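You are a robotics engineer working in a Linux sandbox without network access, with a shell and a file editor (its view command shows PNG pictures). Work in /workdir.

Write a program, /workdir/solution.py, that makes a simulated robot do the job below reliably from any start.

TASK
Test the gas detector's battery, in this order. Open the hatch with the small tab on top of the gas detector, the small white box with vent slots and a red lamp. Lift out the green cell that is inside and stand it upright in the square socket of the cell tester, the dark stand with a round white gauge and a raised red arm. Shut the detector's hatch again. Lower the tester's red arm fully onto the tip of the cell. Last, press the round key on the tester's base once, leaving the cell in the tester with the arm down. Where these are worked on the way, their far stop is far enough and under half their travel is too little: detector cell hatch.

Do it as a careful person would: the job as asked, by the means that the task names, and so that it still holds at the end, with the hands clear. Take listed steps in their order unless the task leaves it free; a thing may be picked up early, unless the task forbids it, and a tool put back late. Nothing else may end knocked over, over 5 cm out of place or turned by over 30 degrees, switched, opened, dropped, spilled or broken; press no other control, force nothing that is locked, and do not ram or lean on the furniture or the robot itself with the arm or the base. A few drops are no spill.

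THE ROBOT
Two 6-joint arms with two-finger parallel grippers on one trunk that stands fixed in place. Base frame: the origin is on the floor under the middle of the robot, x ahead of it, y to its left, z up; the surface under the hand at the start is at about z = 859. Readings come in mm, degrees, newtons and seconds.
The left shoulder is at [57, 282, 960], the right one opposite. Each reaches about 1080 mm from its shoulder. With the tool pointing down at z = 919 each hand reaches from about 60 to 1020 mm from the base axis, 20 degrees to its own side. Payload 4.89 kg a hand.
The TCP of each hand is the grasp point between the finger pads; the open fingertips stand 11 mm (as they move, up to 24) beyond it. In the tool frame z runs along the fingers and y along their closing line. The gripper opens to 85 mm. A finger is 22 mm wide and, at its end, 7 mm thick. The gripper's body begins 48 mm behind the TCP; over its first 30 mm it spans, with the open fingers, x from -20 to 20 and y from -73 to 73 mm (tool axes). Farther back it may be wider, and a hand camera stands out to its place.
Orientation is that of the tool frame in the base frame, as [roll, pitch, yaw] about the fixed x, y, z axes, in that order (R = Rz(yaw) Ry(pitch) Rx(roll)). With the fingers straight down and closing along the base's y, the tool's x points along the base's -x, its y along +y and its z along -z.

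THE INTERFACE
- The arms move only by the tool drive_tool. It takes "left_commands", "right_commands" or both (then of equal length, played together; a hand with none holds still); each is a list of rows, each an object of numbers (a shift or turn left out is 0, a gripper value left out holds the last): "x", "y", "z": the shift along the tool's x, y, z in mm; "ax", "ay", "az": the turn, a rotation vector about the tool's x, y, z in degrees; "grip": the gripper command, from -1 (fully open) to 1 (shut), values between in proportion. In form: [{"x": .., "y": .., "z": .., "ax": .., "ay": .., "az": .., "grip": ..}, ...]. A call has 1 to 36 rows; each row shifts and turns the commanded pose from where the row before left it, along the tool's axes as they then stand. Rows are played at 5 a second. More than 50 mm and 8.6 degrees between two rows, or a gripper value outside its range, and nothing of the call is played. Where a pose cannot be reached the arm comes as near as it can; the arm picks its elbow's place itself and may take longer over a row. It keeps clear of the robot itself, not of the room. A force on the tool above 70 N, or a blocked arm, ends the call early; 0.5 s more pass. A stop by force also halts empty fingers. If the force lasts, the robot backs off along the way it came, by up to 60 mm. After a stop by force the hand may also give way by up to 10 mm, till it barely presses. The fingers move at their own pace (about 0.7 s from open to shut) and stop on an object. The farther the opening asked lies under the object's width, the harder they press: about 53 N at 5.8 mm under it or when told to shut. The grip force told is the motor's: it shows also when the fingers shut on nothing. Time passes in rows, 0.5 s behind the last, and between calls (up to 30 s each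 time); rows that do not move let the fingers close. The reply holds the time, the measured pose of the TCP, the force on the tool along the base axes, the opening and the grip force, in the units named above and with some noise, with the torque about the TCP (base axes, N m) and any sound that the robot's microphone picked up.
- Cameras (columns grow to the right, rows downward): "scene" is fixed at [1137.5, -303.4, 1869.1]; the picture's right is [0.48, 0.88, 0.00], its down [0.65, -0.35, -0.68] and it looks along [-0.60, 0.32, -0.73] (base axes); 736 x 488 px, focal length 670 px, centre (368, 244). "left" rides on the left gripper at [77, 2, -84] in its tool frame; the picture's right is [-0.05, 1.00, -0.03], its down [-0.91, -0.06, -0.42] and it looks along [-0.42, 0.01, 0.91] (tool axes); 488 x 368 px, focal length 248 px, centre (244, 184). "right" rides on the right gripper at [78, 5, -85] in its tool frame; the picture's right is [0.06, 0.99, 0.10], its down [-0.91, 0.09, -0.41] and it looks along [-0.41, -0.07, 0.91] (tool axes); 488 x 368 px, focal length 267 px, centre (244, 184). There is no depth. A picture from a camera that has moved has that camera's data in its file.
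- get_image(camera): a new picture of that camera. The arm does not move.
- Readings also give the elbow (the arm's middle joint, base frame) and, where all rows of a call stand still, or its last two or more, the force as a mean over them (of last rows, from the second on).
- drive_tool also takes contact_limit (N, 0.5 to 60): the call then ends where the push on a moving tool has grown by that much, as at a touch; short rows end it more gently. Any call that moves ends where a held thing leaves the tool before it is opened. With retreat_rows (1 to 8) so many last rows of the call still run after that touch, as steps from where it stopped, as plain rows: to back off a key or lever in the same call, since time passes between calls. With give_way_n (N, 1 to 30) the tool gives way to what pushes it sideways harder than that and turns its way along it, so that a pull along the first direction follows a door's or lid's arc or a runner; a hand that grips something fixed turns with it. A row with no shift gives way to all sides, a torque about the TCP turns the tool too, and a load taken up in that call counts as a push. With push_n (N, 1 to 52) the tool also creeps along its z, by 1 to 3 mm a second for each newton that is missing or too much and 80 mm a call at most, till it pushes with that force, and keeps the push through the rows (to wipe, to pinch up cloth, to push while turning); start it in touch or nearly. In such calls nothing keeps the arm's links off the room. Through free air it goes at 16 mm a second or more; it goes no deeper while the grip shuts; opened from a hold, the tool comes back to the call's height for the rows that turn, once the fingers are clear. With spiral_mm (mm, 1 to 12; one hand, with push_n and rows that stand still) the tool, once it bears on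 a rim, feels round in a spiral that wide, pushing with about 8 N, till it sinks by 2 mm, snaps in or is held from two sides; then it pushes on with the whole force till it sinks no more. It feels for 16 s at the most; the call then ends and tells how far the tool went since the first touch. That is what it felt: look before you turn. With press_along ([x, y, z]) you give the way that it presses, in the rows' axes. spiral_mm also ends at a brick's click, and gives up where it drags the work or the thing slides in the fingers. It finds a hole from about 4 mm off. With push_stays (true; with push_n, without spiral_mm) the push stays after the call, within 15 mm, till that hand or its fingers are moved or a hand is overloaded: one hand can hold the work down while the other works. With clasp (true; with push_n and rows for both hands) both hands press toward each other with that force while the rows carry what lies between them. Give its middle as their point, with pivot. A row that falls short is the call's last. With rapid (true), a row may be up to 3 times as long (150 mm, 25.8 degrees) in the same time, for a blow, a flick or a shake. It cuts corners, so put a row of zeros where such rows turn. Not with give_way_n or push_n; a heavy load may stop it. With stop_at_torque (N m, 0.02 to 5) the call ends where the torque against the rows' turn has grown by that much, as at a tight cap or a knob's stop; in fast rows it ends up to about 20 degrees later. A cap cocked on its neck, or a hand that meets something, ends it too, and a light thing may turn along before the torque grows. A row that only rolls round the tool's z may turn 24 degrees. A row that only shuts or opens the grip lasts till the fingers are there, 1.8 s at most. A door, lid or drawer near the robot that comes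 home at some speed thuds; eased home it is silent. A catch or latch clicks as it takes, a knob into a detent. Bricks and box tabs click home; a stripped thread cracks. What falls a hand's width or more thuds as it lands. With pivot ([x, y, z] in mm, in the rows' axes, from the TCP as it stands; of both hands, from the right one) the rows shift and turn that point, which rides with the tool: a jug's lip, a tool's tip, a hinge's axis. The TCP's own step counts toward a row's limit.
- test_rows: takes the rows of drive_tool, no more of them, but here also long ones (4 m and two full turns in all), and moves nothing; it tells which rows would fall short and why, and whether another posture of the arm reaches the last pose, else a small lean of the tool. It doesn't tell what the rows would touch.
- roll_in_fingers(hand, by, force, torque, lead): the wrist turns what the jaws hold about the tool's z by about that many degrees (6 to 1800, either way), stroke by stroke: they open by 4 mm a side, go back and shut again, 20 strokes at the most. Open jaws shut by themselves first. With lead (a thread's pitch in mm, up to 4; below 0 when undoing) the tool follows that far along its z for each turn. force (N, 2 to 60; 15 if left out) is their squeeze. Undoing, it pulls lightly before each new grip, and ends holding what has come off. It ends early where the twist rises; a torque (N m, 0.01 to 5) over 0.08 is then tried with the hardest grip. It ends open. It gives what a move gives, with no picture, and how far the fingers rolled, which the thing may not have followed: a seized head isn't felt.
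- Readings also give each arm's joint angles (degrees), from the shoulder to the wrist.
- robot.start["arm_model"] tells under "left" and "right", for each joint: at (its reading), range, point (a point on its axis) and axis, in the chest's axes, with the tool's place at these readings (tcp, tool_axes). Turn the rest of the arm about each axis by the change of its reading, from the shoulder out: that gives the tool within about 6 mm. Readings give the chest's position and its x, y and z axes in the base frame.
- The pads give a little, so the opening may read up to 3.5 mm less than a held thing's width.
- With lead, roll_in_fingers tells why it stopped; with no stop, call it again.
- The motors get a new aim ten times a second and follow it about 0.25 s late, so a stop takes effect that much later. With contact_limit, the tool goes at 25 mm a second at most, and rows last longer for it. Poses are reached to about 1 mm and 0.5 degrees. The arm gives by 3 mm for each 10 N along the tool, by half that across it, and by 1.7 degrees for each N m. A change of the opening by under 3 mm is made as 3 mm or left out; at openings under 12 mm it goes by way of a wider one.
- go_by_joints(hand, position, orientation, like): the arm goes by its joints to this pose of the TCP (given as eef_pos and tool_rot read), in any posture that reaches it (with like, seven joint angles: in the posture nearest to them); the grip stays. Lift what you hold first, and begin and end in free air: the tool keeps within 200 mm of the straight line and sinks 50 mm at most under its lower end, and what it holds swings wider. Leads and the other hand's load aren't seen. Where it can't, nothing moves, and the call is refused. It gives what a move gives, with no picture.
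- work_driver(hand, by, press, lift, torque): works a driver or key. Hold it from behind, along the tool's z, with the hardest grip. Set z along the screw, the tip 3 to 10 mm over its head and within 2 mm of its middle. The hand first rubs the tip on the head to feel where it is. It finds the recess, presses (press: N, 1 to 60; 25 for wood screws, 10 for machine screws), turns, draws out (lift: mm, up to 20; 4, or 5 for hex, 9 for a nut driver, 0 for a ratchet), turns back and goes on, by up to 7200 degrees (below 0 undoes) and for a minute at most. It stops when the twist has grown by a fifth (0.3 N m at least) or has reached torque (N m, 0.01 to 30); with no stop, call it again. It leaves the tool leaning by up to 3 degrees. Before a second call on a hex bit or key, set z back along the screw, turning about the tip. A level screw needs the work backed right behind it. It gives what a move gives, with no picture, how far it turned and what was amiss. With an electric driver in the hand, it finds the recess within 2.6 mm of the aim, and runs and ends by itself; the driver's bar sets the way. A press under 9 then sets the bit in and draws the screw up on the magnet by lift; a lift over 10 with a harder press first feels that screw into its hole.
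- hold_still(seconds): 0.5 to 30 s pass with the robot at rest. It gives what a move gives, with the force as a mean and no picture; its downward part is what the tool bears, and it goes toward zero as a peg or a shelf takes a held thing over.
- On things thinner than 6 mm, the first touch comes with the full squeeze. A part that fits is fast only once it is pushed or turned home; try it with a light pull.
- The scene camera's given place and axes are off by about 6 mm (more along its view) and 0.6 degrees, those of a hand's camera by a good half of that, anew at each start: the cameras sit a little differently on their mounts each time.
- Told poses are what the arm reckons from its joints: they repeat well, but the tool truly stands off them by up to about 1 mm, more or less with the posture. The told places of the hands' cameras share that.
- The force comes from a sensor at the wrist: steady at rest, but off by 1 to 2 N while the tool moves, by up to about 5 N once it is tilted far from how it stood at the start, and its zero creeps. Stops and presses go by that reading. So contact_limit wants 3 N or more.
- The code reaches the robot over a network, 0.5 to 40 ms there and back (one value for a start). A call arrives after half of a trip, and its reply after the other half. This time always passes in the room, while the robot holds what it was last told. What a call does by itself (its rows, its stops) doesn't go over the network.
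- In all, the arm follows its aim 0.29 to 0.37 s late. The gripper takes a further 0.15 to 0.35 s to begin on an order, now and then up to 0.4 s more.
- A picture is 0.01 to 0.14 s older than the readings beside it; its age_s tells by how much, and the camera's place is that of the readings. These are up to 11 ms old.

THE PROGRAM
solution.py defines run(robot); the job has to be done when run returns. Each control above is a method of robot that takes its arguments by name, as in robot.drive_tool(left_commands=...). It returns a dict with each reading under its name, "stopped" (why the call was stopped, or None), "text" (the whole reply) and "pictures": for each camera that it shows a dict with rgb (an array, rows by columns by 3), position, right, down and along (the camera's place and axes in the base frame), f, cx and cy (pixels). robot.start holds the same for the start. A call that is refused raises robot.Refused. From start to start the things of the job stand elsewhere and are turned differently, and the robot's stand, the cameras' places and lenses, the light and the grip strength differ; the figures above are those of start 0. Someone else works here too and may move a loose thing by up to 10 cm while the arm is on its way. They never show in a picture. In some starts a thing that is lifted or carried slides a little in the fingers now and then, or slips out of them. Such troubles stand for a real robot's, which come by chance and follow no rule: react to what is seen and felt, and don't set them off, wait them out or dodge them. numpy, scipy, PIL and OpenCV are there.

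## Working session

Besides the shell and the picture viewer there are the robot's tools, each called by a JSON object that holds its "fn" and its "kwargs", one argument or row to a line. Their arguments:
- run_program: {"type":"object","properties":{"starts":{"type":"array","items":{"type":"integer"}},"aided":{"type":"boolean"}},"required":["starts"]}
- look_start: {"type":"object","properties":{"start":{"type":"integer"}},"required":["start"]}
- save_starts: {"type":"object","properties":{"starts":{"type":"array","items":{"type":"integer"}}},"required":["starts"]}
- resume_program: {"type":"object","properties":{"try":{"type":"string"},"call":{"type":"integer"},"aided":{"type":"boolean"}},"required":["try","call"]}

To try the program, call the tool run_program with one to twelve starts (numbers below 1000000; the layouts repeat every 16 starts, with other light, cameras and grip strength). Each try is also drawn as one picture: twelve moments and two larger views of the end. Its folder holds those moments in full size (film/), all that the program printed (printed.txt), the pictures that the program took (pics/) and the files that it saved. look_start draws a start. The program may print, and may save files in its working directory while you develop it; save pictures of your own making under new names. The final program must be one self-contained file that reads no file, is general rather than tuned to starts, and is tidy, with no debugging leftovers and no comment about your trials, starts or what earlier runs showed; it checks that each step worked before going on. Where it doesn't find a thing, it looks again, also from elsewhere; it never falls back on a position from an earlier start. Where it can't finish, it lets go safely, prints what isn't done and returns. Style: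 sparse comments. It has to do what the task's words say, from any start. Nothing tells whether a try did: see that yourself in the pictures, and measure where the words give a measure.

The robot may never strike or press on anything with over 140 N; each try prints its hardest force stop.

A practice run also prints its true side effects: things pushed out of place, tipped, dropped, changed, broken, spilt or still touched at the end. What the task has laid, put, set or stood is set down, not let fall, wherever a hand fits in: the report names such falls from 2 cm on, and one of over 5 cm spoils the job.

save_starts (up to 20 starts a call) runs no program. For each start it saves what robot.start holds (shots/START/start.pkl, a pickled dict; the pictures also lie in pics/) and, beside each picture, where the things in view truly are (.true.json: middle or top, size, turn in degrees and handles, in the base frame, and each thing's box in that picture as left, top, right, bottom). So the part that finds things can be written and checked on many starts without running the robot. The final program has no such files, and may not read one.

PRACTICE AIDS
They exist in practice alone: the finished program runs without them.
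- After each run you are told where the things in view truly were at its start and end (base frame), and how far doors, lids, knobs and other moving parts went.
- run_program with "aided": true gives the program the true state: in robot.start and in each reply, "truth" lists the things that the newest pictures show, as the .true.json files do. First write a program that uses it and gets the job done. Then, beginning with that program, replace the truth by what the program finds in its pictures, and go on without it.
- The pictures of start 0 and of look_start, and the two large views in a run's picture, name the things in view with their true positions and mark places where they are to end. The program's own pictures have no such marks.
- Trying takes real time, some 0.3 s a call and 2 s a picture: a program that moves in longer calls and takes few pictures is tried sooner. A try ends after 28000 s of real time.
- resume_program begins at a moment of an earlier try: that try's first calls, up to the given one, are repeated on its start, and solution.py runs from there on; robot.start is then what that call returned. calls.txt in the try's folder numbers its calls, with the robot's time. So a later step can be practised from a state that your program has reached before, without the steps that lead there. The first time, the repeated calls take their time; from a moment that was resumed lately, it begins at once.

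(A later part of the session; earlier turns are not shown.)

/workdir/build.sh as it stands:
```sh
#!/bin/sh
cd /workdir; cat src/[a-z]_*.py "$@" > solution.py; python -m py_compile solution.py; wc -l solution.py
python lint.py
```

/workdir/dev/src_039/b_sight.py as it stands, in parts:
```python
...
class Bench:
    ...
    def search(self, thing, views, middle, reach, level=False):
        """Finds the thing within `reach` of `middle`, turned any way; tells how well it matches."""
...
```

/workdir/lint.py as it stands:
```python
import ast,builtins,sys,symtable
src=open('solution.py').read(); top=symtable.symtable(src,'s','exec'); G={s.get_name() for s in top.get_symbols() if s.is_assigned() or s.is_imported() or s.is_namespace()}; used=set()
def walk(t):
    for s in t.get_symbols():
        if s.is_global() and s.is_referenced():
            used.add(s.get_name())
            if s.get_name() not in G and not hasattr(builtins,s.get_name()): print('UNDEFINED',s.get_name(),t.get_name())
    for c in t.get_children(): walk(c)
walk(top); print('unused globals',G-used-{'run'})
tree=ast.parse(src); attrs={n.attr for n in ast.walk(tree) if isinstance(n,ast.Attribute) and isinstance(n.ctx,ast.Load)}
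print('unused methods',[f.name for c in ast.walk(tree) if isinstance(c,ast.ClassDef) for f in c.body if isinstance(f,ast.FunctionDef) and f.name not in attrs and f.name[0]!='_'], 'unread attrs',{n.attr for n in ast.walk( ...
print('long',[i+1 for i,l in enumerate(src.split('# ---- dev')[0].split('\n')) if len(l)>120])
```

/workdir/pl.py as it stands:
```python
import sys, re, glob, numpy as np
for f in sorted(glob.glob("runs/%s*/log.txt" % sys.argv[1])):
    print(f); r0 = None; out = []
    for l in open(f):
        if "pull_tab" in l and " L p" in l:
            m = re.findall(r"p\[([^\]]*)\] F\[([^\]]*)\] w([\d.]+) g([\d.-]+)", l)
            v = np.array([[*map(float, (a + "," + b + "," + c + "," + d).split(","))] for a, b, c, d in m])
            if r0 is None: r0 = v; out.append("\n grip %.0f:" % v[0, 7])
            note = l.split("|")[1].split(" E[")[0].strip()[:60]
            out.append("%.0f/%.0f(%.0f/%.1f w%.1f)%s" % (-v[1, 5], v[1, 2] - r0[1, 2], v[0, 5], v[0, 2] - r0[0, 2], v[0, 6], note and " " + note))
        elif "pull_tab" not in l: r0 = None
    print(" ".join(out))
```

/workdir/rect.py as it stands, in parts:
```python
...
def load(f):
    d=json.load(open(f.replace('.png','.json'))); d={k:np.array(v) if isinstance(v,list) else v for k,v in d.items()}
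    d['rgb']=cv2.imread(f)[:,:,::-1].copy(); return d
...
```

```bash
cd /workdir && python pl.py 045; ./build.sh; tail -5 solution.py
```

```text
runs/045_start131/log.txt

 grip 48: 3/0(8/0.0 w54.4) 8/0(10/0.1 w54.4) 13/1(14/0.3 w54.4) 17/1(21/0.3 w54.4) 5/9(26/-0.4 w54.4) 4/10(18/-0.4 w54.4) 7/11(13/-0.3 w54.4) 8/13(16/-0.3 w54.4) 8/14(16/-0.3 w54.4) 8/18(18/-0.3 w54.4) 1/19(3/-0.3 w54.4)
runs/045_start134/log.txt

 grip 21: 3/0(3/0.0 w54.9) 6/1(7/0.2 w54.9) 8/3(12/0.6 w54.9) 2/6(20/0.2 w54.3) 0/9(2/0.1 w54.3) 2/10(6/0.2 w54.3) 4/12(7/0.2 w54.3) 4/13(9/0.2 w54.3) 3/16(8/0.2 w54.3) -1/15(0/0.0 w54.3)
runs/045_start135/log.txt

 grip 88: 2/0(3/0.0 w55.2) 8/0(7/0.0 w55.2) 11/2(13/0.4 w55.2) 11/4(17/0.4 w55.2) 12/6(16/0.4 w55.2) 12/7(20/0.3 w54.8) 13/9(19/0.3 w54.8) 14/11(21/0.6 w54.8) 16/12(21/0.6 w54.8) 18/13(23/0.8 w54.8) 21/14(27/0.9 w54.8) 24/15(32/1.0 w54.8) 27/16(34/1.0 w54.8) 29/18(38/1.4 w54.8) 29/19(39/1.4 w54.8) 30/20(42/1.4 w54.8) 31/22(44/1.5 w54.8) 30/23(43/1.4 w54.8) 3/24(2/1.4 w54.8)
runs/045_start141/log.txt

 grip 50: 0/0(-0/0.0 w49.2) 7/-1(4/-1.0 w49.2) 4/3(11/-1.4 w49.2) 4/4(7/-1.4 w49.2) 2/6(12/-1.5 w49.2) 5/8(9/-1.4 w49.2) 6/10(5/-1.4 w49.2) 6/11(18/-1.5 w48.8) 10/12(11/-1.5 w49.2) 9/14(16/-1.6 w49.2) 8/16(15/-1.7 w48.8) -1/16(1/-1.7 w48.8)
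runs/045_start201/log.txt

 grip 40: 2/0(5/0.0 w49.7) 8/0(6/0.2 w49.7) 4/4(12/0.0 w49.7) 7/5(10/0.2 w49.7) 9/6(12/0.1 w49.7) 11/8(16/0.3 w49.7) 13/9(18/0.4 w49.7) 16/10(20/0.4 w49.7) 18/11(23/0.6 w49.7) 18/13(27/0.5 w49.7) 17/15(26/0.3 w49.7) 8/21(24/0.0 w49.7) -0/21(1/0.1 w49.7)
runs/045_start203/log.txt

 grip 38: 4/0(5/0.0 w56.8) 9/0(8/0.1 w56.8) 13/1(14/0.1 w56.8) 2/9(22/-0.4 w56.8) 2/9(4/-0.4 w56.8) 3/10(8/-0.4 w56.8) 6/11(7/-0.3 w56.8) 7/13(13/-0.4 w56.8) 8/14(14/-0.4 w56.8) 10/16(12/-0.6 w56.8) 10/18(20/-0.6 w56.8) -1/18(0/-0.6 w56.8)
1135 solution.py
unused globals set()
unused methods [] unread attrs set()
long []
            print(f"Stopped, as {trouble}. Not done: {', '.join(name for name, _ in steps[i:])}.")
            break
    else:
        print("The cell has been tested.")
    job.stand_clear()
```

```bash
cd /workdir; cat runs/045_start141/printed.txt; python - <<'EOF'
import pickle, glob
for f in sorted(glob.glob("runs/*_start141/data.pkl")):
    print(f); last = None
    for i, d in enumerate(pickle.load(open(f, "rb"))):
        t = d["truth"].get("cell tester")
        if t:
            c = [round(x) for x in t["centre"]]
            if c != last: print("  ", i, d["tag"], c, t["yaw"])
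            last = c
EOF
cut -c1-200 runs/045_start141/log.txt | grep -v pull_tab | head -120
```

```text
The cell has been tested.
runs/023_start141/data.pkl
   0  [407, -14, 836] -82.0
   20 move_cell/track/look [407, -13, 836] -83.0
runs/045_start141/data.pkl
   0  [407, -14, 836] -82.0
   21 move_cell/track/look [424, 3, 836] -85.0
   42 lower_arm/track/look [425, 3, 836] -85.0
   pic 0 
   pic 1 find_things/find_tester
   pic 2 find_things/find_tester
1.6 find_things/find_tester/park_left  L p[399.8, 479.8, 1082.6] F[-0.1, 0.1, -0.4] w85.1 g0.0 |   E[-0.2 -0.2  0.4]0.3
3.4 find_things/find_tester/survey  R p[419.9, -200.1, 1081.5] F[0.3, 0.4, -0.1] w85.1 g0.1 |   E[-0.1 -0.1 -0.7]0.1
   pic 3 find_things/find_tester/survey
5.4 find_things/find_tester/survey  R p[479.9, 59.9, 1082.0] F[0.3, -0.2, 0.0] w85.1 g0.0 |   E[-0.1 -0.1 -0.2]0.1
   pic 4 find_things/find_tester/survey
   search cell tester -> 0.61 state [  0.    0.    0.    0.    0.    0.  785.6  93.1 412.6 -12.5 277.8 116.7   0.    0.    0.    0. ] (3.8s)
10.9 find_things/find_tester/look/travel  R p[387.6, -20.6, 959.9] F[-0.6, -1.1, 1.0] w85.1 g0.0 |   E[ 0.4 -0.1 -0.2]0.2
   pic 5 find_things/find_tester/look
13.0 find_things/find_tester/look/travel  R p[347.9, -33.9, 945.3] F[0.3, -0.1, 0.4] w85.1 g0.1 |   E[-0.2 -0.3 -0.1]0.3
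   pic 6 find_things/find_tester/look
15.5 find_things/find_tester/look/travel  R p[409.1, -45.3, 955.1] F[-0.2, -0.4, 0.0] w85.1 g0.1 |   E[ 0.2 -0.6  0.1]0.2
   pic 7 find_things/find_tester/look
   follow cell tester -> 0.62 state [  1.3  -1.5   0.3  -0.1   0.1   0.  794.   90.1 406.6 -13.7 277.7 116.3   0.    0.    0.    0. ] (1.9s)
   search gas detector -> 0.43 state [  1.3  -1.5   0.3  -0.1   0.1   0.  794.   90.1 406.6 -13.7 277.7 116.3 373.7 159.6 254.7  -0.3] (11.1s)
31.7 find_things/find_detector/look_round_detector/look/travel  R p[318.8, 130.0, 956.1] F[0.8, -0.5, -0.2] w85.1 g0.1 |   E[-0.8 -0.6 -0.3]0.2
   pic 8 find_things/find_detector/look_round_detector/look
33.8 find_things/find_detector/look_round_detector/look/travel  R p[382.1, 134.5, 970.4] F[-0.6, -0.6, -0.1] w85.1 g0.0 |   E[ 0.  -0.7  0. ]0.1
   pic 9 find_things/find_detector/look_round_detector/look
35.9 find_things/find_detector/look_round_detector/look/travel  R p[402.2, 105.1, 956.5] F[-0.2, 0.1, -0.3] w85.1 g0.0 |   E[-0.5 -0.5  0.1]0.3
   pic 10 find_things/find_detector/look_round_detector/look
   search gas detector -> 0.49 state [  1.3  -1.5   0.3  -0.1   0.1   0.  794.   90.1 406.6 -13.7 277.7 116.3 372.2 165.1 254.7   0.5] (4.0s)
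   follow gas detector -> 0.49 state [  1.3  -1.5   0.3  -0.1   0.1   0.  794.   90.1 406.6 -13.7 277.7 116.3 372.2 165.1 254.6   0.9] (1.2s)
43.0 open_hatch/take_hold/unlatch/travel  R p[342.7, 55.1, 947.3] F[0.6, -0.2, -0.4] w85.1 g0.0 |   E[-0.3 -0.6  0.1]0.3
46.5 open_hatch/take_hold/unlatch  L p[373.3, 168.6, 949.8] F[0.1, 0.6, -0.1] w85.1 g0.1 |   E[ 0.  -0.3 -0.4]0.3
   pic 11 open_hatch/take_hold/unlatch/glance
48.4 open_hatch/take_hold/unlatch  L p[373.5, 168.8, 900.7] F[0.3, 0.0, 0.0] w70.3 g0.0 |   E[ 0.2 -0.1  0.5]0.2
51.4 open_hatch/take_hold/unlatch/steady {'contact_limit': 5} L p[373.2, 168.9, 840.1] F[0.0, 0.4, 0.2] w70.3 g0.0 |   E[-0.1  0.  -0.1]0.2
53.7 open_hatch/take_hold/unlatch/steady  L p[373.2, 169.0, 840.2] F[-0.1, 0.1, 0.1] w49.2 g49.6 |   E[-0.1  0.1 -0. ]0.2
55.4 open_hatch/take_hold/unlatch  R p[352.3, 89.0, 902.1] F[-0.4, -0.4, 0.0] w36.3 g0.1 |   E[ 0.2 -0.5 -0.1]0.2
57.1 open_hatch/take_hold/unlatch {'contact_limit': 5} R p[354.6, 98.7, 877.7] F[0.4, -0.4, 1.1] w36.3 g0.0 |   E[-0.  -0.5  0.5]0.2
70.5 open_hatch/take_hold/unlatch  R p[354.0, 98.0, 894.3] F[0.2, -0.6, -0.1] w35.9 g0.1 |   E[-0.7 -0.7 -1. ]0.2
71.8 open_hatch/take_hold/unlatch  R p[342.7, 54.6, 946.0] F[-0.1, 0.0, -0.7] w35.9 g0.0 |   E[-0.3 -1.1 -1.2]0.1
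73.4 open_hatch/take_hold/unlatch/let_go  L p[373.9, 168.2, 839.8] F[-0.6, 0.3, 0.1] w85.1 g0.0 |   E[-0.1  0.   0. ]0.2
74.5 open_hatch/take_hold/unlatch/let_go  L p[376.5, 177.1, 913.8] F[0.1, 0.0, 0.0] w85.1 g0.0 |   E[ 0.3  0.5 -0.5]0.1
76.6 open_hatch/take_hold/hold_rear  L p[394.2, 247.0, 880.5] F[1.3, 0.0, 0.5] w74.4 g0.3 |   E[0.2 0.2 0.6]0.3
79.9 open_hatch/take_hold/hold_rear/steady {'contact_limit': 5} L p[382.1, 202.9, 834.2] F[0.9, 0.4, 0.6] w74.4 g0.0 |   E[-0.1  0.5  0.3]0.3
82.2 open_hatch/take_hold/hold_rear/steady  L p[382.1, 203.0, 834.2] F[0.6, 0.7, 1.4] w46.2 g50.3 |   E[-0.1  0.6  0.3]0.2
84.4 open_hatch/track/look/travel  R p[346.8, 116.3, 965.0] F[0.3, -1.0, 0.0] w85.1 g0.0 |   E[ 0.4 -1.3 -0.9]0.2
   pic 12 open_hatch/track/look
86.5 open_hatch/track/look/travel  R p[375.1, 89.5, 956.1] F[0.0, -0.7, 0.5] w85.1 g0.1 |   E[ 0.5 -1.2 -0.1]0.0
   pic 13 open_hatch/track/look
   follow gas detector -> 0.53 state [  3.7  -2.6  -3.2  -0.2   0.1  -0.1 792.6  91.9 406.7 -13.8 277.9 115.8 371.3 163.5 255.3  19.2] (1.1s)
89.3 open_hatch/swing/travel  R p[350.6, 83.7, 941.9] F[-0.1, 0.4, 0.9] w36.6 g0.1 |   E[ 0.  -1.1 -0.6]0.4
90.2 open_hatch/swing  R p[350.7, 83.0, 913.2] F[0.3, -0.3, 0.2] w36.6 g0.1 |   E[ 0.4 -0.7 -0.6]0.4
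91.6 open_hatch/swing {'contact_limit': 5} R p[353.7, 96.4, 898.4] F[-0.5, -0.5, 0.3] w36.6 g0.2 |   E[-0.1 -0.6 -0.9]0.4
93.0 open_hatch/swing  R p[353.7, 96.3, 898.3] F[0.0, 0.0, 0.1] w18.5 g19.0 |   E[-0.1 -0.7 -1. ]0.2
96.0 open_hatch/swing  R p[358.2, 113.3, 922.8] F[0.3, -0.8, -2.6] w18.5 g19.2 |   E[-0.1 -0.9 -1.4]0.3
97.7 open_hatch/swing  R p[358.3, 113.5, 923.2] F[0.0, -0.8, -0.3] w35.5 g0.0 |   E[-0.  -0.7 -1. ]0.3
98.5 open_hatch/swing  R p[355.4, 104.3, 940.0] F[0.0, -0.2, -0.4] w35.5 g0.0 |   E[-0.7 -0.7 -1.2]0.2
100.8 open_hatch/track/look/travel  R p[345.4, 114.8, 964.9] F[-0.2, -0.1, -0.4] w85.1 g0.2 |   E[-0.2 -1.2 -1. ]0.1
   pic 14 open_hatch/track/look
102.8 open_hatch/track/look/travel  R p[373.9, 88.5, 955.3] F[-0.9, 0.0, -0.7] w85.1 g0.1 |   E[-0.  -0.6 -0.9]0.1
   pic 15 open_hatch/track/look
   follow gas detector -> 0.53 state [  3.7  -2.6  -3.2  -0.2   0.1  -0.1 792.6  91.9 406.7 -13.8 277.9 115.8 371.3 163.5 255.2  65.4] (1.0s)
105.0 open_hatch/swing/travel  R p[357.4, 108.8, 970.5] F[0.8, -1.0, 0.1] w36.3 g0.0 |   E[ 0.3 -1.  -0.6]0.2
105.8 open_hatch/swing  R p[360.2, 119.4, 947.9] F[0.1, -0.1, 0.0] w36.3 g0.1 |   E[ 0.2 -1.4 -0.9]0.1
107.3 open_hatch/swing {'contact_limit': 5} R p[361.7, 127.7, 930.0] F[0.4, -0.5, 0.3] w36.3 g0.0 |   E[-0.5 -1.4 -0.8]0.1
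109.5 open_hatch/swing  R p[362.8, 128.1, 929.9] F[0.3, -0.8, 0.1] w18.5 g19.4 |   E[ 0.6 -1.  -0.9]0.2
112.4 open_hatch/swing  R p[372.8, 169.7, 926.8] F[-0.1, -2.1, 3.7] w18.5 g20.9 |   E[-0.6 -1.5  0.3]0.2
113.8 open_hatch/swing  R p[372.9, 169.7, 925.7] F[0.3, -0.8, 0.2] w35.9 g0.1 |   E[-0.5 -1.5 -0.8]0.2
114.7 open_hatch/swing  R p[372.4, 168.2, 945.1] F[0.9, -0.2, -0.5] w35.9 g0.0 |   E[-0.5 -1.5 -0.6]0.2
117.2 open_hatch/track/look/travel  R p[345.3, 114.3, 965.8] F[-0.4, -0.1, -0.1] w85.1 g0.1 |   E[-0.3 -1.7 -0.1]0.2
   pic 16 open_hatch/track/look
119.2 open_hatch/track/look/travel  R p[374.3, 87.5, 955.4] F[-1.0, -0.1, 0.1] w85.1 g0.0 |   E[ 0.4 -1.6 -0.8]0.1
   pic 17 open_hatch/track/look
   follow gas detector -> 0.5 state [  3.7  -2.6  -3.2  -0.2   0.1  -0.1 792.6  91.9 406.7 -13.8 277.9 115.8 371.2 163.1 255.1 129.5] (1.1s)
122.4 move_cell/fetch_cell/track/look/travel  R p[345.3, 114.1, 965.3] F[0.4, -0.8, 0.1] w85.1 g0.2 |   E[-0.1 -1.6 -0.6]0.3
   pic 18 move_cell/fetch_cell/track/look
124.4 move_cell/fetch_cell/track/look/travel  R p[374.2, 87.4, 955.6] F[0.2, 0.3, 0.2] w85.1 g0.0 |   E[ 0.6 -1.3 -0.6]0.1
   pic 19 move_cell/fetch_cell/track/look
   follow gas detector -> 0.5 state [  3.7  -2.6  -3.2  -0.2   0.1  -0.1 792.6  91.9 406.7 -13.8 277.9 115.8 371.2 163.4 255.3 129.1] (1.0s)
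   area  -> 21.98 state [  3.7  -2.6  -3.2  -0.2   0.1  -0.1 792.6  91.9 406.7 -13.8 277.9 115.8 371.2 163.4 255.3 129.1] (0.0s)
   area  -> 11.51 state [  3.7  -2.6  -3.2  -0.2   0.1  -0.1 792.6  91.9 406.7 -13.8 277.9 115.8 371.2 163.4 255.3 129.1] (0.0s)
   area  -> 21.98 state [  3.7  -2.6  -3.2  -0.2   0.1  -0.1 792.6  91.9 406.7 -13.8 277.9 115.8 371.2 163.4 255.3 129.1] (0.0s)
   area  -> 11.51 state [  3.7  -2.6  -3.2  -0.2   0.1  -0.1 792.6  91.9 406.7 -13.8 277.9 115.8 371.2 163.4 255.3 129.1] (0.0s)
126.7 move_cell/fetch_cell/take_standing_cell/pinch_cell/travel  R p[354.1, 95.5, 952.2] F[0.8, -1.3, -0.1] w26.3 g0.1 |   E[ 0.3 -1.7 -0.4]0.2
130.8 move_cell/fetch_cell/take_standing_cell/pinch_cell {'contact_limit': 5} R p[361.3, 126.5, 873.0] F[-0.1, -0.2, 0.2] w26.3 g0.0 |   E[-0.6 -1.5 -0.8]0.2
132.4 move_cell/fetch_cell/take_standing_cell/pinch_cell  R p[361.2, 126.5, 873.1] F[-0.2, -0.3, 0.6] w13.3 g50.6 |   E[-0.7 -1.5 -0.7]0.2
134.3 move_cell/fetch_cell/take_standing_cell/pinch_cell  R p[360.8, 124.9, 905.9] F[0.0, 0.0, -0.3] w13.3 g51.3 |   E[-0.4 -1.6 -1.2]0.2
135.7 move_cell/fetch_cell/take_standing_cell  R p[353.9, 97.0, 962.9] F[0.2, 0.2, -0.5] w13.3 g51.1 |   E[-0.4 -2.  -0.9]0.2
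138.2 move_cell/insert_cell/travel  R p[370.7, -5.3, 947.0] F[0.3, 0.7, -0.5] w13.3 g51.0 |   E[ 0.  -2.  -1.4]0.2
   pic 20 move_cell/insert_cell/glance
139.4 move_cell/insert_cell  R p[369.9, -5.3, 899.1] F[0.4, 0.6, -0.3] w13.3 g50.8 |   E[-0.8 -2.  -1.3]0.3
141.2 move_cell/insert_cell {'contact_limit': 4} R p[370.7, -4.9, 880.2] F[0.9, 0.3, 0.1] w13.3 g51.0 |  TOUCH E[0. 0. 0.]0.0
158.4 move_cell/insert_cell {'push_n': 6, 'spiral_mm': 6, 'press_along': [0.37460659341591196, -0.0016182402817783575, 0.9271824423853785]} R p[372.1, 1.2, 880.6] F[-1.2, 0.7, 5.5] w13.3 g50.9 |   E[0
159.3 move_cell/insert_cell  R p[372.1, 0.8, 893.4] F[-0.3, -0.1, -0.7] w13.3 g50.9 |   E[ 0.  -0.4 -2.2]0.2
160.2 move_cell/insert_cell  R p[363.0, -6.0, 898.5] F[0.7, 1.3, -1.3] w13.3 g50.1 |   E[-0.2  0.1 -1.9]0.2
162.7 move_cell/insert_cell {'contact_limit': 4} R p[364.1, -5.5, 858.2] F[0.1, 0.1, 0.7] w13.3 g51.0 |  TOUCH E[0. 0. 0.]0.0
164.2 move_cell/insert_cell/release_cell  R p[362.8, -6.0, 858.4] F[0.9, -0.1, -0.7] w17.8 g0.0 |   E[-1.3 -0.5  0.2]0.0
165.8 move_cell/insert_cell/release_cell  R p[362.1, -6.5, 968.4] F[0.5, 0.0, -1.2] w17.8 g0.1 |   E[-0.7 -0.5  0. ]0.0
167.5 move_cell/track/look/travel  R p[391.5, -47.2, 961.7] F[-0.3, 0.3, 0.3] w85.1 g0.1 |   E[-1.  -0.7  0.4]0.4
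   pic 21 move_cell/track/look
169.4 move_cell/track/look/travel  R p[345.2, -34.5, 953.0] F[0.3, 0.2, -0.2] w85.1 g0.1 |   E[-0.7  0.1 -0.5]0.2
   pic 22 move_cell/track/look
   follow cell tester -> 0.59 state [  3.7  -2.6  -3.2  -0.2   0.1  -0.1 792.6  91.9 423.1   3.  274.8 117.  371.2 163.4 255.3 129.1] (1.1s)
   area  -> 0.0 state [  3.7  -2.6  -3.2  -0.2   0.1  -0.1 792.6  91.9 423.1   3.  274.8 117.  371.2 163.4 255.3 129.1] (0.0s)
   area  -> 0.0 state [  3.7  -2.6  -3.2  -0.2   0.1  -0.1 792.6  91.9 423.1   3.  274.8 117.  371.2 163.4 255.3 129.1] (0.0s)
   area  -> 0.0 state [  3.7  -2.6  -3.2  -0.2   0.1  -0.1 792.6  91.9 423.1   3.  274.8 117.  371.2 163.4 255.3 129.1] (0.0s)
   area  -> 0.0 state [  3.7  -2.6  -3.2  -0.2   0.1  -0.1 792.6  91.9 423.1   3.  274.8 117.  371.2 163.4 255.3 129.1] (0.0s)
172.0 move_cell/fetch_cell/track/look/travel  R p[344.9, 115.7, 964.9] F[0.0, -0.2, -0.6] w85.1 g0.1 |   E[-0.7 -0.1 -1. ]0.5
   pic 23 move_cell/fetch_cell/track/look
174.1 move_cell/fetch_cell/track/look/travel  R p[373.1, 88.8, 955.7] F[0.1, 0.6, 0.7] w85.1 g0.2 |   E[-0.8 -0.2 -0.5]0.3
   pic 24 move_cell/fetch_cell/track/look
   follow gas detector -> 0.51 state [  3.7  -2.6  -3.2  -0.2   0.1  -0.1 792.6  91.9 423.1   3.  274.8 117.  370.9 163.2 255.3 129.2] (0.9s)
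   area  -> 0.0 state [  3.7  -2.6  -3.2  -0.2   0.1  -0.1 792.6  91.9 423.1   3.  274.8 117.  370.9 163.2 255.3 129.2] (0.0s)
   area  -> 0.0 state [  3.7  -2.6  -3.2  -0.2   0.1  -0.1 792.6  91.9 423.1   3.  274.8 117.  370.9 163.2 255.3 129.2] (0.0s)
   area  -> 0.0 state [  3.7  -2.6  -3.2  -0.2   0.1  -0.1 792.6  91.9 423.1   3.  274.8 117.  370.9 163.2 255.3 129.2] (0.0s)
   area  -> 0.0 state [  3.7  -2.6  -3.2  -0.2   0.1  -0.1 792.6  91.9 423.1   3.  274.8 117.  370.9 163.2 255.3 129.2] (0.0s)
177.7 move_cell/fetch_cell/seek_cell/look/travel  R p[262.1, -49.4, 1059.3] F[0.1, 0.4, 0.1] w85.1 g0.0 |   E[-0.8  0.2 -0.2]0.3
   pic 25 move_cell/fetch_cell/seek_cell/look
179.1 move_cell/fetch_cell/seek_cell/look/travel  R p[252.6, 116.3, 1059.3] F[0.1, -1.2, 0.3] w85.1 g0.0 |   E[-1.1  0.6 -0.2]0.1
   pic 26 move_cell/fetch_cell/seek_cell/look
181.2 move_cell/fetch_cell/seek_cell/look/travel  R p[342.9, -10.1, 987.2] F[-0.7, -0.8, 1.0] w85.1 g0.0 |   E[-0.9 -0.3 -0.1]0.4
   pic 27 move_cell/fetch_cell/seek_cell/look
183.3 move_cell/fetch_cell/seek_cell/look/travel  R p[304.6, -23.2, 976.5] F[0.3, -0.5, -0.4] w85.1 g0.0 |   E[-1.1  0.3  0.1]0.3
   pic 28 move_cell/fetch_cell/seek_cell/look
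185.6 move_cell/fetch_cell/seek_cell/look/travel  R p[383.3, -6.6, 987.5] F[0.1, -0.5, -0.3] w85.1 g0.1 |   E[-1.  -0.2  0.2]0.4
```

```bash
cd /workdir && awk '$2>134 && $2<170' runs/045_start141/calls.txt; cut -c1-210 runs/045_start141/log.txt | grep -v pull_tab | grep -v " area " | sed -n '108,175p'; cat > solution.py <<'EOF'
def run(robot):
    r = robot.get_image(camera="right")
    print([(t["name"], t["centre"], t["yaw"]) for t in r["truth"] if t["name"] == "cell tester"], r["right_eef_pos"], robot.start["text"][:600])
EOF
```

```text
101 134.3 s drive_tool
102 135.7 s drive_tool
103 135.8 s test_rows
104 138.2 s drive_tool
105 138.2 s get_image
106 139.4 s drive_tool
107 141.2 s drive_tool
108 158.4 s drive_tool
109 159.3 s drive_tool
110 160.2 s drive_tool
111 162.7 s drive_tool
112 164.2 s drive_tool
113 165.8 s drive_tool
114 165.8 s test_rows
115 167.5 s drive_tool
116 167.5 s get_image
117 167.5 s test_rows
118 169.4 s drive_tool
119 169.4 s get_image
185.6 move_cell/fetch_cell/seek_cell/look/travel  R p[383.3, -6.6, 987.5] F[0.1, -0.5, -0.3] w85.1 g0.1 |   E[-1.  -0.2  0.2]0.4
   pic 29 move_cell/fetch_cell/seek_cell/look
195.0 move_cell/fetch_cell/take_fallen_cell/take_standing_cell/pinch_cell/travel  R p[349.8, -3.8, 933.3] F[0.5, 0.4, 0.9] w26.3 g0.1 |   E[-1.  -0.1  0.4]0.3
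199.1 move_cell/fetch_cell/take_fallen_cell/take_standing_cell/pinch_cell {'contact_limit': 5} R p[360.9, -2.9, 849.0] F[1.1, -0.4, 0.4] w26.3 g0.0 |   E[-1.6 -0.2  0.3]0.3
200.5 move_cell/fetch_cell/take_fallen_cell/take_standing_cell/pinch_cell  R p[360.9, -2.9, 849.0] F[1.0, -0.4, 0.3] w12.9 g50.5 |   E[-1.6 -0.2  0.3]0.3
202.4 move_cell/fetch_cell/take_fallen_cell/take_standing_cell/pinch_cell  R p[359.7, -3.5, 883.1] F[0.6, 0.1, -1.1] w12.9 g50.6 |   E[-1.2 -0.6  0.1]0.3
203.8 move_cell/fetch_cell/take_fallen_cell/take_standing_cell  R p[331.5, -5.3, 939.2] F[0.2, 0.3, -0.9] w12.9 g50.7 |   E[-1.1 -0.1  0.5]0.2
205.3 move_cell/insert_cell/travel  R p[386.8, 15.2, 950.8] F[-0.1, -0.1, -0.9] w12.9 g51.2 |   E[-0.5 -0.1 -0.1]0.3
   pic 30 move_cell/insert_cell/glance
206.5 move_cell/insert_cell  R p[386.1, 15.2, 902.8] F[0.0, -0.4, 0.6] w12.9 g51.3 |   E[-1.2 -0.1 -0.1]0.2
208.2 move_cell/insert_cell {'contact_limit': 4} R p[386.1, 15.0, 883.9] F[0.4, 0.1, 0.9] w12.9 g50.4 |  TOUCH E[0. 0. 0.]0.0
213.7 move_cell/insert_cell {'push_n': 6, 'spiral_mm': 6, 'press_along': [0.13744454603714668, 0.0034575232596452087, 0.9905034287156973]} R p[387.3, 14.5, 861.7] F[0.0, -0.1, 0.7] w12.9 g51.1 |  stopped in row
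215.2 move_cell/insert_cell/release_cell  R p[387.3, 14.5, 861.7] F[-0.1, -0.1, 0.4] w18.5 g0.1 |   E[0. 0. 0.]0.0
216.8 move_cell/insert_cell/release_cell  R p[387.2, 14.5, 971.5] F[0.0, 1.1, -0.5] w18.5 g0.1 |   E[-0.1  0.  -0.2]0.1
218.5 move_cell/track/look/travel  R p[407.8, -29.2, 961.1] F[0.1, 0.9, 0.2] w85.1 g0.1 |   E[ 0.6 -0.3 -0.2]0.1
   pic 31 move_cell/track/look
220.3 move_cell/track/look/travel  R p[361.6, -14.7, 953.6] F[0.4, -0.1, 0.2] w85.1 g0.1 |   E[ 0.3 -0.2  0.1]0.2
   pic 32 move_cell/track/look
   follow cell tester -> 0.58 state [  3.7  -2.6  -3.2  -0.2   0.1  -0.1 792.6  91.9 424.1   2.9 275.2 116.7 370.9 163.2 255.3 129.2] (1.1s)
222.7 shut_hatch/track/look/travel  R p[344.6, 116.1, 965.8] F[0.3, -0.1, -0.5] w85.1 g0.1 |   E[-0.7  0.4 -0.1]0.1
   pic 33 shut_hatch/track/look
224.8 shut_hatch/track/look/travel  R p[373.3, 88.2, 956.5] F[-0.2, 0.2, 0.2] w85.1 g0.0 |   E[-0.3 -0.6  0.3]0.3
   pic 34 shut_hatch/track/look
   follow gas detector -> 0.5 state [  3.7  -2.6  -3.2  -0.2   0.1  -0.1 792.6  91.9 424.1   2.9 275.2 116.7 370.9 163.2 255.2 129.3] (0.9s)
227.2 shut_hatch/swing/travel  R p[365.1, 141.2, 962.6] F[0.5, -1.1, 0.0] w36.3 g0.1 |   E[-0.2 -0.6  0.4]0.3
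228.0 shut_hatch/swing  R p[372.3, 169.6, 947.6] F[0.4, 0.3, 0.3] w36.3 g0.1 |   E[-0.4 -0.2 -0.3]0.2
229.5 shut_hatch/swing {'contact_limit': 5} R p[372.5, 169.5, 928.3] F[0.8, -0.5, -0.1] w36.3 g0.0 |   E[-0.2 -0.5  0.4]0.2
231.6 shut_hatch/swing  R p[372.7, 169.4, 928.3] F[1.1, -0.2, 0.1] w18.5 g19.1 |   E[-0.  -0.6  0.4]0.2
234.4 shut_hatch/swing  R p[360.9, 124.9, 930.6] F[0.2, -1.6, 4.4] w18.5 g19.2 |   E[-0.2 -1.   1.5]0.3
236.3 shut_hatch/swing  R p[360.7, 124.4, 930.5] F[0.2, 0.2, -0.2] w35.5 g0.0 |   E[-0.4 -1.5  1.4]0.2
237.1 shut_hatch/swing  R p[358.1, 115.1, 947.7] F[1.0, 0.3, -0.4] w35.5 g0.0 |   E[-0.2 -0.3 -0.5]0.3
239.4 shut_hatch/track/look/travel  R p[344.8, 115.2, 965.5] F[-0.2, -0.3, 0.4] w85.1 g0.0 |   E[-0.4 -0.4 -0.4]0.1
   pic 35 shut_hatch/track/look
241.5 shut_hatch/track/look/travel  R p[373.4, 89.1, 956.2] F[-0.3, -1.0, -0.3] w85.1 g0.1 |   E[-0.1  0.3  0. ]0.2
   pic 36 shut_hatch/track/look
   follow gas detector -> 0.54 state [  3.7  -2.6  -3.2  -0.2   0.1  -0.1 792.6  91.9 424.1   2.9 275.2 116.7 371.1 162.9 255.1  62.1] (0.9s)
244.1 shut_hatch/swing/travel  R p[352.9, 95.0, 963.3] F[0.4, -0.9, 0.1] w36.3 g0.1 |   E[-0.1  0.2 -0.3]0.1
245.0 shut_hatch/swing  R p[355.3, 104.6, 940.8] F[0.0, -0.7, 0.9] w36.3 g0.0 |   E[-0.4 -0.4 -0.1]0.1
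246.4 shut_hatch/swing {'contact_limit': 5} R p[357.8, 113.4, 923.5] F[0.1, -0.6, 0.5] w36.3 g0.1 |   E[-0.2 -0.3  0.4]0.1
247.9 shut_hatch/swing  R p[358.2, 113.3, 922.4] F[1.0, -0.7, 0.7] w18.5 g20.1 |   E[ 0.2 -0.4 -0.7]0.1
250.7 shut_hatch/swing  R p[353.5, 96.8, 889.5] F[0.7, 0.3, 2.7] w18.5 g20.4 |   E[-0.1 -0.2  0.5]0.5
252.2 shut_hatch/swing  R p[353.6, 96.8, 889.0] F[-0.4, 0.6, 0.0] w35.9 g0.0 |   E[ 0.  -0.2 -0. ]0.1
253.0 shut_hatch/swing  R p[349.1, 82.1, 901.7] F[0.0, -0.2, -0.3] w35.9 g0.1 |   E[-0.6 -0.2 -0.5]0.1
255.5 shut_hatch/track/look/travel  R p[345.2, 115.0, 965.6] F[-0.3, -0.6, -0.5] w84.7 g0.0 |   E[-0.1 -0.4 -0.3]0.1
   pic 37 shut_hatch/track/look
257.6 shut_hatch/track/look/travel  R p[373.1, 88.3, 955.2] F[-0.2, 0.2, 0.2] w84.7 g0.0 |   E[-0.5 -0.2 -1. ]0.2
   pic 38 shut_hatch/track/look
   follow gas detector -> 0.53 state [  3.7  -2.6  -3.2  -0.2   0.1  -0.1 792.6  91.9 424.1   2.9 275.2 116.7 370.9 162.5 255.2   4.6] (0.9s)
260.2 shut_hatch/press_hatch/travel  R p[358.0, 114.6, 944.8] F[-0.1, -0.1, 1.2] w0.0 g30.2 |   E[-0.3 -0.2 -0.7]0.4
261.0 shut_hatch/press_hatch  R p[358.2, 115.1, 903.8] F[-0.2, -0.9, -0.2] w0.0 g30.1 |   E[-0.1  0.2 -0.2]0.4
262.2 shut_hatch/press_hatch {'contact_limit': 4} R p[357.6, 115.0, 898.1] F[0.1, 0.1, 1.9] w0.0 g40.7 |  TOUCH E[0. 0. 0.]0.0
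263.1 shut_hatch/press_hatch  R p[357.6, 115.0, 897.7] F[0.1, -0.1, 4.6] w0.0 g40.8 |   E[0.  0.  1.6]0.0
263.9 shut_hatch/press_hatch  R p[357.8, 114.9, 897.0] F[-0.9, -0.7, 8.8] w0.0 g40.7 |   E[ 0.2 -0.1  2.9]0.1
264.8 shut_hatch/press_hatch  R p[357.9, 115.0, 896.6] F[-0.9, -1.8, 11.4] w0.0 g41.0 |   E[0.3 0.  4.5]0.1
265.6 shut_hatch/press_hatch  R p[357.9, 115.2, 894.2] F[-1.8, -1.7, 11.7] w0.0 g40.6 | click  E[0.3 0.2 4.1]0.1
266.9 shut_hatch/press_hatch  R p[358.2, 115.0, 954.2] F[0.2, -0.3, -0.5] w0.0 g30.3 |   E[ 0.3 -0.2  0. ]0.2
268.9 shut_hatch/track/look/travel  R p[345.1, 114.4, 965.2] F[0.4, -0.6, -0.2] w85.1 g0.0 |   E[-0.1 -0.6 -0.7]0.4
   pic 39 shut_hatch/track/look
271.0 shut_hatch/track/look/travel  R p[373.2, 87.7, 955.6] F[-0.3, 0.1, 0.3] w85.1 g0.0 |   E[-0.2 -0.4 -0.6]0.4
   pic 40 shut_hatch/track/look
   follow gas detector -> 0.51 state [  3.7  -2.6  -3.2  -0.2   0.1  -0.1 792.6  91.9 424.1   2.9 275.2 116.7 371.  162.9 255.3  -0.3] (0.9s)
273.8 shut_hatch/let_go  L p[382.0, 202.7, 834.4] F[1.2, -0.5, 0.1] w85.1 g0.1 |   E[0.1 0.  0. ]0.0
274.8 shut_hatch/let_go  L p[395.6, 253.8, 886.7] F[1.6, -0.2, -0.1] w85.1 g0.1 |   E[-0.1 -0.5 -0.4]0.1
277.3 shut_hatch/let_go  L p[399.6, 479.4, 992.5] F[0.9, -0.7, 0.4] w85.1 g0.0 |   E[-0.4 -0.6 -0.1]0.1
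279.7 lower_arm/sweep_arm/travel  R p[386.0, 84.3, 956.6] F[0.0, -0.3, -0.6] w0.0 g40.9 |   E[-0.4 -0.3 -0.8]0.1
   pic 41 lower_arm/sweep_arm/glance
282.5 lower_arm/sweep_arm {'contact_limit': 5} R p[386.5, 84.5, 906.5] F[0.4, 0.2, 0.9] w0.0 g41.4 |   E[ 0.1 -0.1 -0.9]0.1
287.0 lower_arm/sweep_arm  R p[392.9, 9.7, 883.8] F[0.2, 0.9, 1.3] w0.0 g40.6 |   E[-0.3 -0.  -0.9]0.1
```

{"fn": "resume_program", "kwargs": {
  "try": "045_start141",
  "call": 107,
  "aided": true
}}

```text
start 141: the program crashed; ended at 141 s after 1 calls; force stops 0; side effects: cell1 is still touched; detector is still touched; picture: runs/046_start141/film.png
truly, at the start (base frame, mm): detector cell hatch middle [363.0, 131.0, 861.0], turned to -0.0 degrees (shut 0.0, open 130.0); rechargeable cell middle [365.0, 139.0, 843.0], turned 75.0 degrees; tester bay top [381.0, 0.0, 805.0], turned -82.0 degrees; tester contact arm middle [376.0, 39.0, 874.0], turned to 115.8 degrees (shut 0.0, open 120.0); cell test key middle [387.0, -45.0, 808.0], slid to -0.0 (shut 0.0, open 3.0); charger contact bar middle [759.0, -91.0, 857.0], turned to -0.0 degrees (shut 0.0, open 110.0); detector test key middle [378.0, 185.0, 873.0], slid to -0.0 (shut 0.0, open 3.0); cell charger middle [762.0, -91.0, 810.0], turned -87.0 degrees; ink pad middle [555.0, 216.0, 798.0], turned -85.0 degrees; cell charger plug middle [903.0, -58.0, 956.0], turned -87.0 degrees; cell tester middle [407.0, -14.0, 836.0], turned -82.0 degrees; changeover card middle [498.0, 37.0, 792.0], turned -84.0 degrees; gas detector middle [373.0, 165.0, 831.0], turned -105.0 degrees; cleaned stamp middle [475.0, 132.0, 823.0], turned -92.0 degrees; cell charger cord middle [869.0, -70.0, 835.0]; key card coder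 middle [771.0, -275.0, 808.0], turned -87.0 degrees
truly, at the end (base frame, mm): detector cell hatch middle [371.0, 162.0, 894.0], turned to 130.0 degrees (shut 0.0, open 130.0); rechargeable cell middle [381.0, -1.0, 850.0], turned 20.0 degrees; tester bay top [382.0, 1.0, 805.0], turned -82.0 degrees; tester contact arm middle [376.0, 39.0, 874.0], turned to 115.8 degrees (shut 0.0, open 120.0); cell test key middle [388.0, -45.0, 808.0], slid to -0.0 (shut 0.0, open 3.0); gas detector middle [371.0, 163.0, 831.0], turned -105.0 degrees; detector test key middle [377.0, 183.0, 873.0], slid to -0.0 (shut 0.0, open 3.0); cell tester middle [407.0, -14.0, 836.0], turned -82.0 degrees; cleaned stamp middle [475.0, 132.0, 823.0], turned -92.0 degrees; changeover card middle [498.0, 37.0, 792.0], turned -84.0 degrees; ink pad middle [555.0, 216.0, 798.0], turned -85.0 degrees; charger contact bar middle [759.0, -91.0, 857.0], turned to -0.0 degrees (shut 0.0, open 110.0); cell charger middle [762.0, -91.0, 810.0], turned -87.0 degrees
truly, parts that move: detector cell hatch turns from 0 (shut) to 130 (open) degrees: -0 at the start, -0 to 130 on the way, 130 at the end; tester contact arm turns from 0 (shut) to 120 (open) degrees: 115.8 at the start, 115.8 to 115.8 on the way, 115.8 at the end; cell test key slides from 0 (shut) to 3 (open) mm: -0 at the start, -0 to -0 on the way, -0 at the end; charger contact bar turns from 0 (shut) to 110 (open) degrees: -0 at the start, -0 to -0 on the way, -0 at the end; detector test key slides from 0 (shut) to 3 (open) mm: -0 at the start, -0 to -0 on the way, -0 at the end; card write key slides from 0 (shut) to 3 (open) mm: -0 at the start, -0 to -0 on the way, -0 at the end
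Traceback (most recent call last):
  File "solution.py", line 3, in run
    print([(t["name"], t["centre"], t["yaw"]) for t in r["truth"] if t["name"] == "cell tester"], r["right_eef_pos"], robot.start["text"][:600])
                                                                                                  ~^^^^^^^^^^^^^^^^^
KeyError: 'right_eef_pos'
```

{"fn": "resume_program", "kwargs": {
  "try": "045_start141",
  "call": 108,
  "aided": true
}}

```text
start 141: the program crashed; ended at 158 s after 1 calls; force stops 0; side effects: cell1 is still touched; detector is still touched; picture: runs/047_start141/film.png
truly, at the start (base frame, mm): detector cell hatch middle [363.0, 131.0, 861.0], turned to -0.0 degrees (shut 0.0, open 130.0); rechargeable cell middle [365.0, 139.0, 843.0], turned 75.0 degrees; tester bay top [381.0, 0.0, 805.0], turned -82.0 degrees; tester contact arm middle [376.0, 39.0, 874.0], turned to 115.8 degrees (shut 0.0, open 120.0); cell test key middle [387.0, -45.0, 808.0], slid to -0.0 (shut 0.0, open 3.0); charger contact bar middle [759.0, -91.0, 857.0], turned to -0.0 degrees (shut 0.0, open 110.0); detector test key middle [378.0, 185.0, 873.0], slid to -0.0 (shut 0.0, open 3.0); cell charger middle [762.0, -91.0, 810.0], turned -87.0 degrees; ink pad middle [555.0, 216.0, 798.0], turned -85.0 degrees; cell charger plug middle [903.0, -58.0, 956.0], turned -87.0 degrees; cell tester middle [407.0, -14.0, 836.0], turned -82.0 degrees; changeover card middle [498.0, 37.0, 792.0], turned -84.0 degrees; gas detector middle [373.0, 165.0, 831.0], turned -105.0 degrees; cleaned stamp middle [475.0, 132.0, 823.0], turned -92.0 degrees; cell charger cord middle [869.0, -70.0, 835.0]; key card coder middle [771.0,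 -275.0, 808.0], turned -87.0 degrees
truly, at the end (base frame, mm): detector cell hatch middle [371.0, 162.0, 894.0], turned to 130.0 degrees (shut 0.0, open 130.0); rechargeable cell middle [382.0, 5.0, 850.0], turned 20.0 degrees; tester bay top [398.0, 19.0, 805.0], turned -85.0 degrees; tester contact arm middle [395.0, 57.0, 874.0], turned to 116.0 degrees (shut 0.0, open 120.0); cell test key middle [402.0, -28.0, 808.0], slid to -0.0 (shut 0.0, open 3.0); gas detector middle [371.0, 163.0, 831.0], turned -105.0 degrees; cell tester middle [423.0, 3.0, 836.0], turned -85.0 degrees; cleaned stamp middle [475.0, 132.0, 823.0], turned -92.0 degrees; changeover card middle [499.0, 37.0, 792.0], turned -85.0 degrees; ink pad middle [555.0, 216.0, 798.0], turned -85.0 degrees; shampoo drawer middle [409.0, 45.0, 651.0], slid to 0.0 (shut 0.0, open 344.0); door key card middle [489.0, -330.0, 792.0], turned -89.0 degrees; door key card middle [549.0, -329.0, 792.0], turned -86.0 degrees; cell charger middle [762.0, -91.0, 810.0], turned -87.0 degrees; door key card middle [610.0, -328.0, 792.0], turned -88.0 degrees
truly, parts that move: detector cell hatch turns from 0 (shut) to 130 (open) degrees: -0 at the start, -0 to 130 on the way, 130 at the end; tester contact arm turns from 0 (shut) to 120 (open) degrees: 115.8 at the start, 115.8 to 116 on the way, 116 at the end; cell test key slides from 0 (shut) to 3 (open) mm: -0 at the start, -0 to -0 on the way, -0 at the end; charger contact bar turns from 0 (shut) to 110 (open) degrees: -0 at the start, -0 to -0 on the way, -0 at the end; detector test key slides from 0 (shut) to 3 (open) mm: -0 at the start, -0 to -0 on the way, -0 at the end; shampoo drawer slides from 0 (shut) to 344 (open) mm: 0 at the start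, 0 to 0 on the way, 0 at the end
Traceback (most recent call last):
  File "solution.py", line 3, in run
    print([(t["name"], t["centre"], t["yaw"]) for t in r["truth"] if t["name"] == "cell tester"], r["right_eef_pos"], robot.start["text"][:600])
                                                                                                  ~^^^^^^^^^^^^^^^^^
KeyError: 'right_eef_pos'
```

```bash
cd /workdir && ./build.sh >/dev/null; cat > ins.py <<'EOF'
import glob, re, sys, numpy as np
for f in sorted(glob.glob("runs/%s*/log.txt" % (sys.argv[1] if len(sys.argv) > 1 else ""))):
    L = [l for l in open(f) if "insert_cell" in l and " p[" in l]
    i = next((i for i, l in enumerate(L) if "contact_limit" in l), None)
    if i is None: continue
    E = L[i - 1].split(" E[")[1].strip()
    s = ""
    if i + 1 < len(L) and "spiral" in L[i + 1]:
        p = [np.array(eval(re.search(r"p(\[[^\]]*\]) F", l).group(1))) for l in L[i:i + 2]]
        s = "spiral %.1fs moved %s %s" % (float(L[i + 1].split()[0]) - float(L[i].split()[0]), np.round(p[1] - p[0], 1), L[i + 1].split("|")[1][:70].strip())
    print(f.split("/")[1], E, s)
EOF
python ins.py; grep "spiral" runs/045_start141/log.txt
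```

```text
158.4 move_cell/insert_cell {'push_n': 6, 'spiral_mm': 6, 'press_along': [0.37460659341591196, -0.0016182402817783575, 0.9271824423853785]} R p[372.1, 1.2, 880.6] F[-1.2, 0.7, 5.5] w13.3 g50.9 |   E[0. 0. 0.]0.0
213.7 move_cell/insert_cell {'push_n': 6, 'spiral_mm': 6, 'press_along': [0.13744454603714668, 0.0034575232596452087, 0.9905034287156973]} R p[387.3, 14.5, 861.7] F[0.0, -0.1, 0.7] w12.9 g51.1 |  stopped in row 3 (right hand): it sank and bears again, or is held from two sides; the commanded pose is now the measured one E[0. 0. 0.]0.0Traceback (most recent call last):
  File "/workdir/ins.py", line 6, in <module>
    E = L[i - 1].split(" E[")[1].strip()
        ~~~~~~~~~~~~~~~~~~~~~^^^
IndexError: list index out of range
```

```bash
cd /workdir; sed -i 's/E = L\[i - 1\].split(" E\[")\[1\].strip()/E = (L[i - 1].split(" E[") + ["?"])[1].strip()/' ins.py && python ins.py; tail -3 solution.py
```

```text
022_start128 ? 
023_start129 ? 
023_start130 ? 
023_start131 ? 
023_start132 ? 
023_start133 ? 
023_start134 ? 
023_start135 ? 
023_start136 ? 
023_start137 ? 
023_start140 ? 
023_start141 ? 
023_start143 ? spiral 5.7s moved [  1.3  -0.9 -22.6] stopped in row 3 (right hand): it sank and bears again, or is held f
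024_start135 -0.4  0.4 -0.8]0.4 
024_start143 1.   0.1 -1.4]0.4 
024_start15 0.   0.3 -1. ]0.3 
025_start200 0.6 -1.3  0.6]0.3 
025_start201 0.5  0.3 -0.5]0.3 
025_start202 -0.8 -1.3 -0.6]0.3 
025_start203 1.3 -0.5 -0.3]0.2 
025_start204 0.3  0.1 -1.6]0.3 
025_start205 0.   0.2 -1.9]0.1 
028_start135 0.1 -1.1 -1.5]0.3 
028_start200 0.5 -2.2  0.3]0.2 
028_start202 -0.3 -0.9 -1. ]0.3 
028_start204 0.6 -0.6 -1.2]0.6 
029_start135 -0.6 -1.5  0.9]0.3 spiral 5.1s moved [  1.    0.7 -24.8] stopped in row 3 (right hand): it sank and bears again, or is held f
029_start202 0.4 -0.7 -0.2]0.8 
029_start203 -0.9 -0.7 -0.2]0.1 spiral 17.3s moved [-5.  -4.  -2.3] E[0. 0. 0.]0.0
029_start204 -0.5  0.1  0.1]0.2 
029_start205 -1.5 -1.6  0.3]0.4 
030_start200 -0.3  0.1  0.9]0.5 
030_start202 0.3 -0.6  1.4]0.3 
030_start204 0.5 -0.4  0.7]0.5 
033_start18503 -1.6 -0.2 -0.3]0.1 
033_start4327 -0.8  0.3  0.5]0.3 
033_start650001 0.7 -0.2 -1.3]0.0 
033_start901122 0.  -0.4 -1.4]0.3 
035_start15 0.2 -1.1 -0.7]0.4 
035_start18503 -0.6 -0.3 -0.8]0.2 
035_start650001 0.4  0.  -2.2]0.3 
037_start31250 -0.5 -1.5 -0.7]0.4 
038_start31250 0.4 -1.6 -1.4]0.5 
038_start48 -0.3 -0.2 -0.5]0.4 
038_start83206 -0.5  0.3 -1.1]0.5 
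040_start236 -0.3 -0.3  0.5]0.3 
044_start15 1.1 -0.3 -0.9]0.1 
044_start236 -0.9 -1.  -2.5]0.2 
045_start131 -0.1 -0.3 -1.8]0.4 
045_start134 -0.1  0.3 -0.7]0.4 
045_start135 -0.2 -1.2 -0.8]0.2 
045_start141 -0.8 -2.  -1.3]0.3 spiral 17.2s moved [1.4 6.1 0.4] E[0. 0. 0.]0.0
045_start201 -0.2 -0.9 -1.2]0.1 
045_start203 0.6 -0.8 -1.2]0.4 
    else:
        print("The cell has been tested.")
    job.stand_clear()
```

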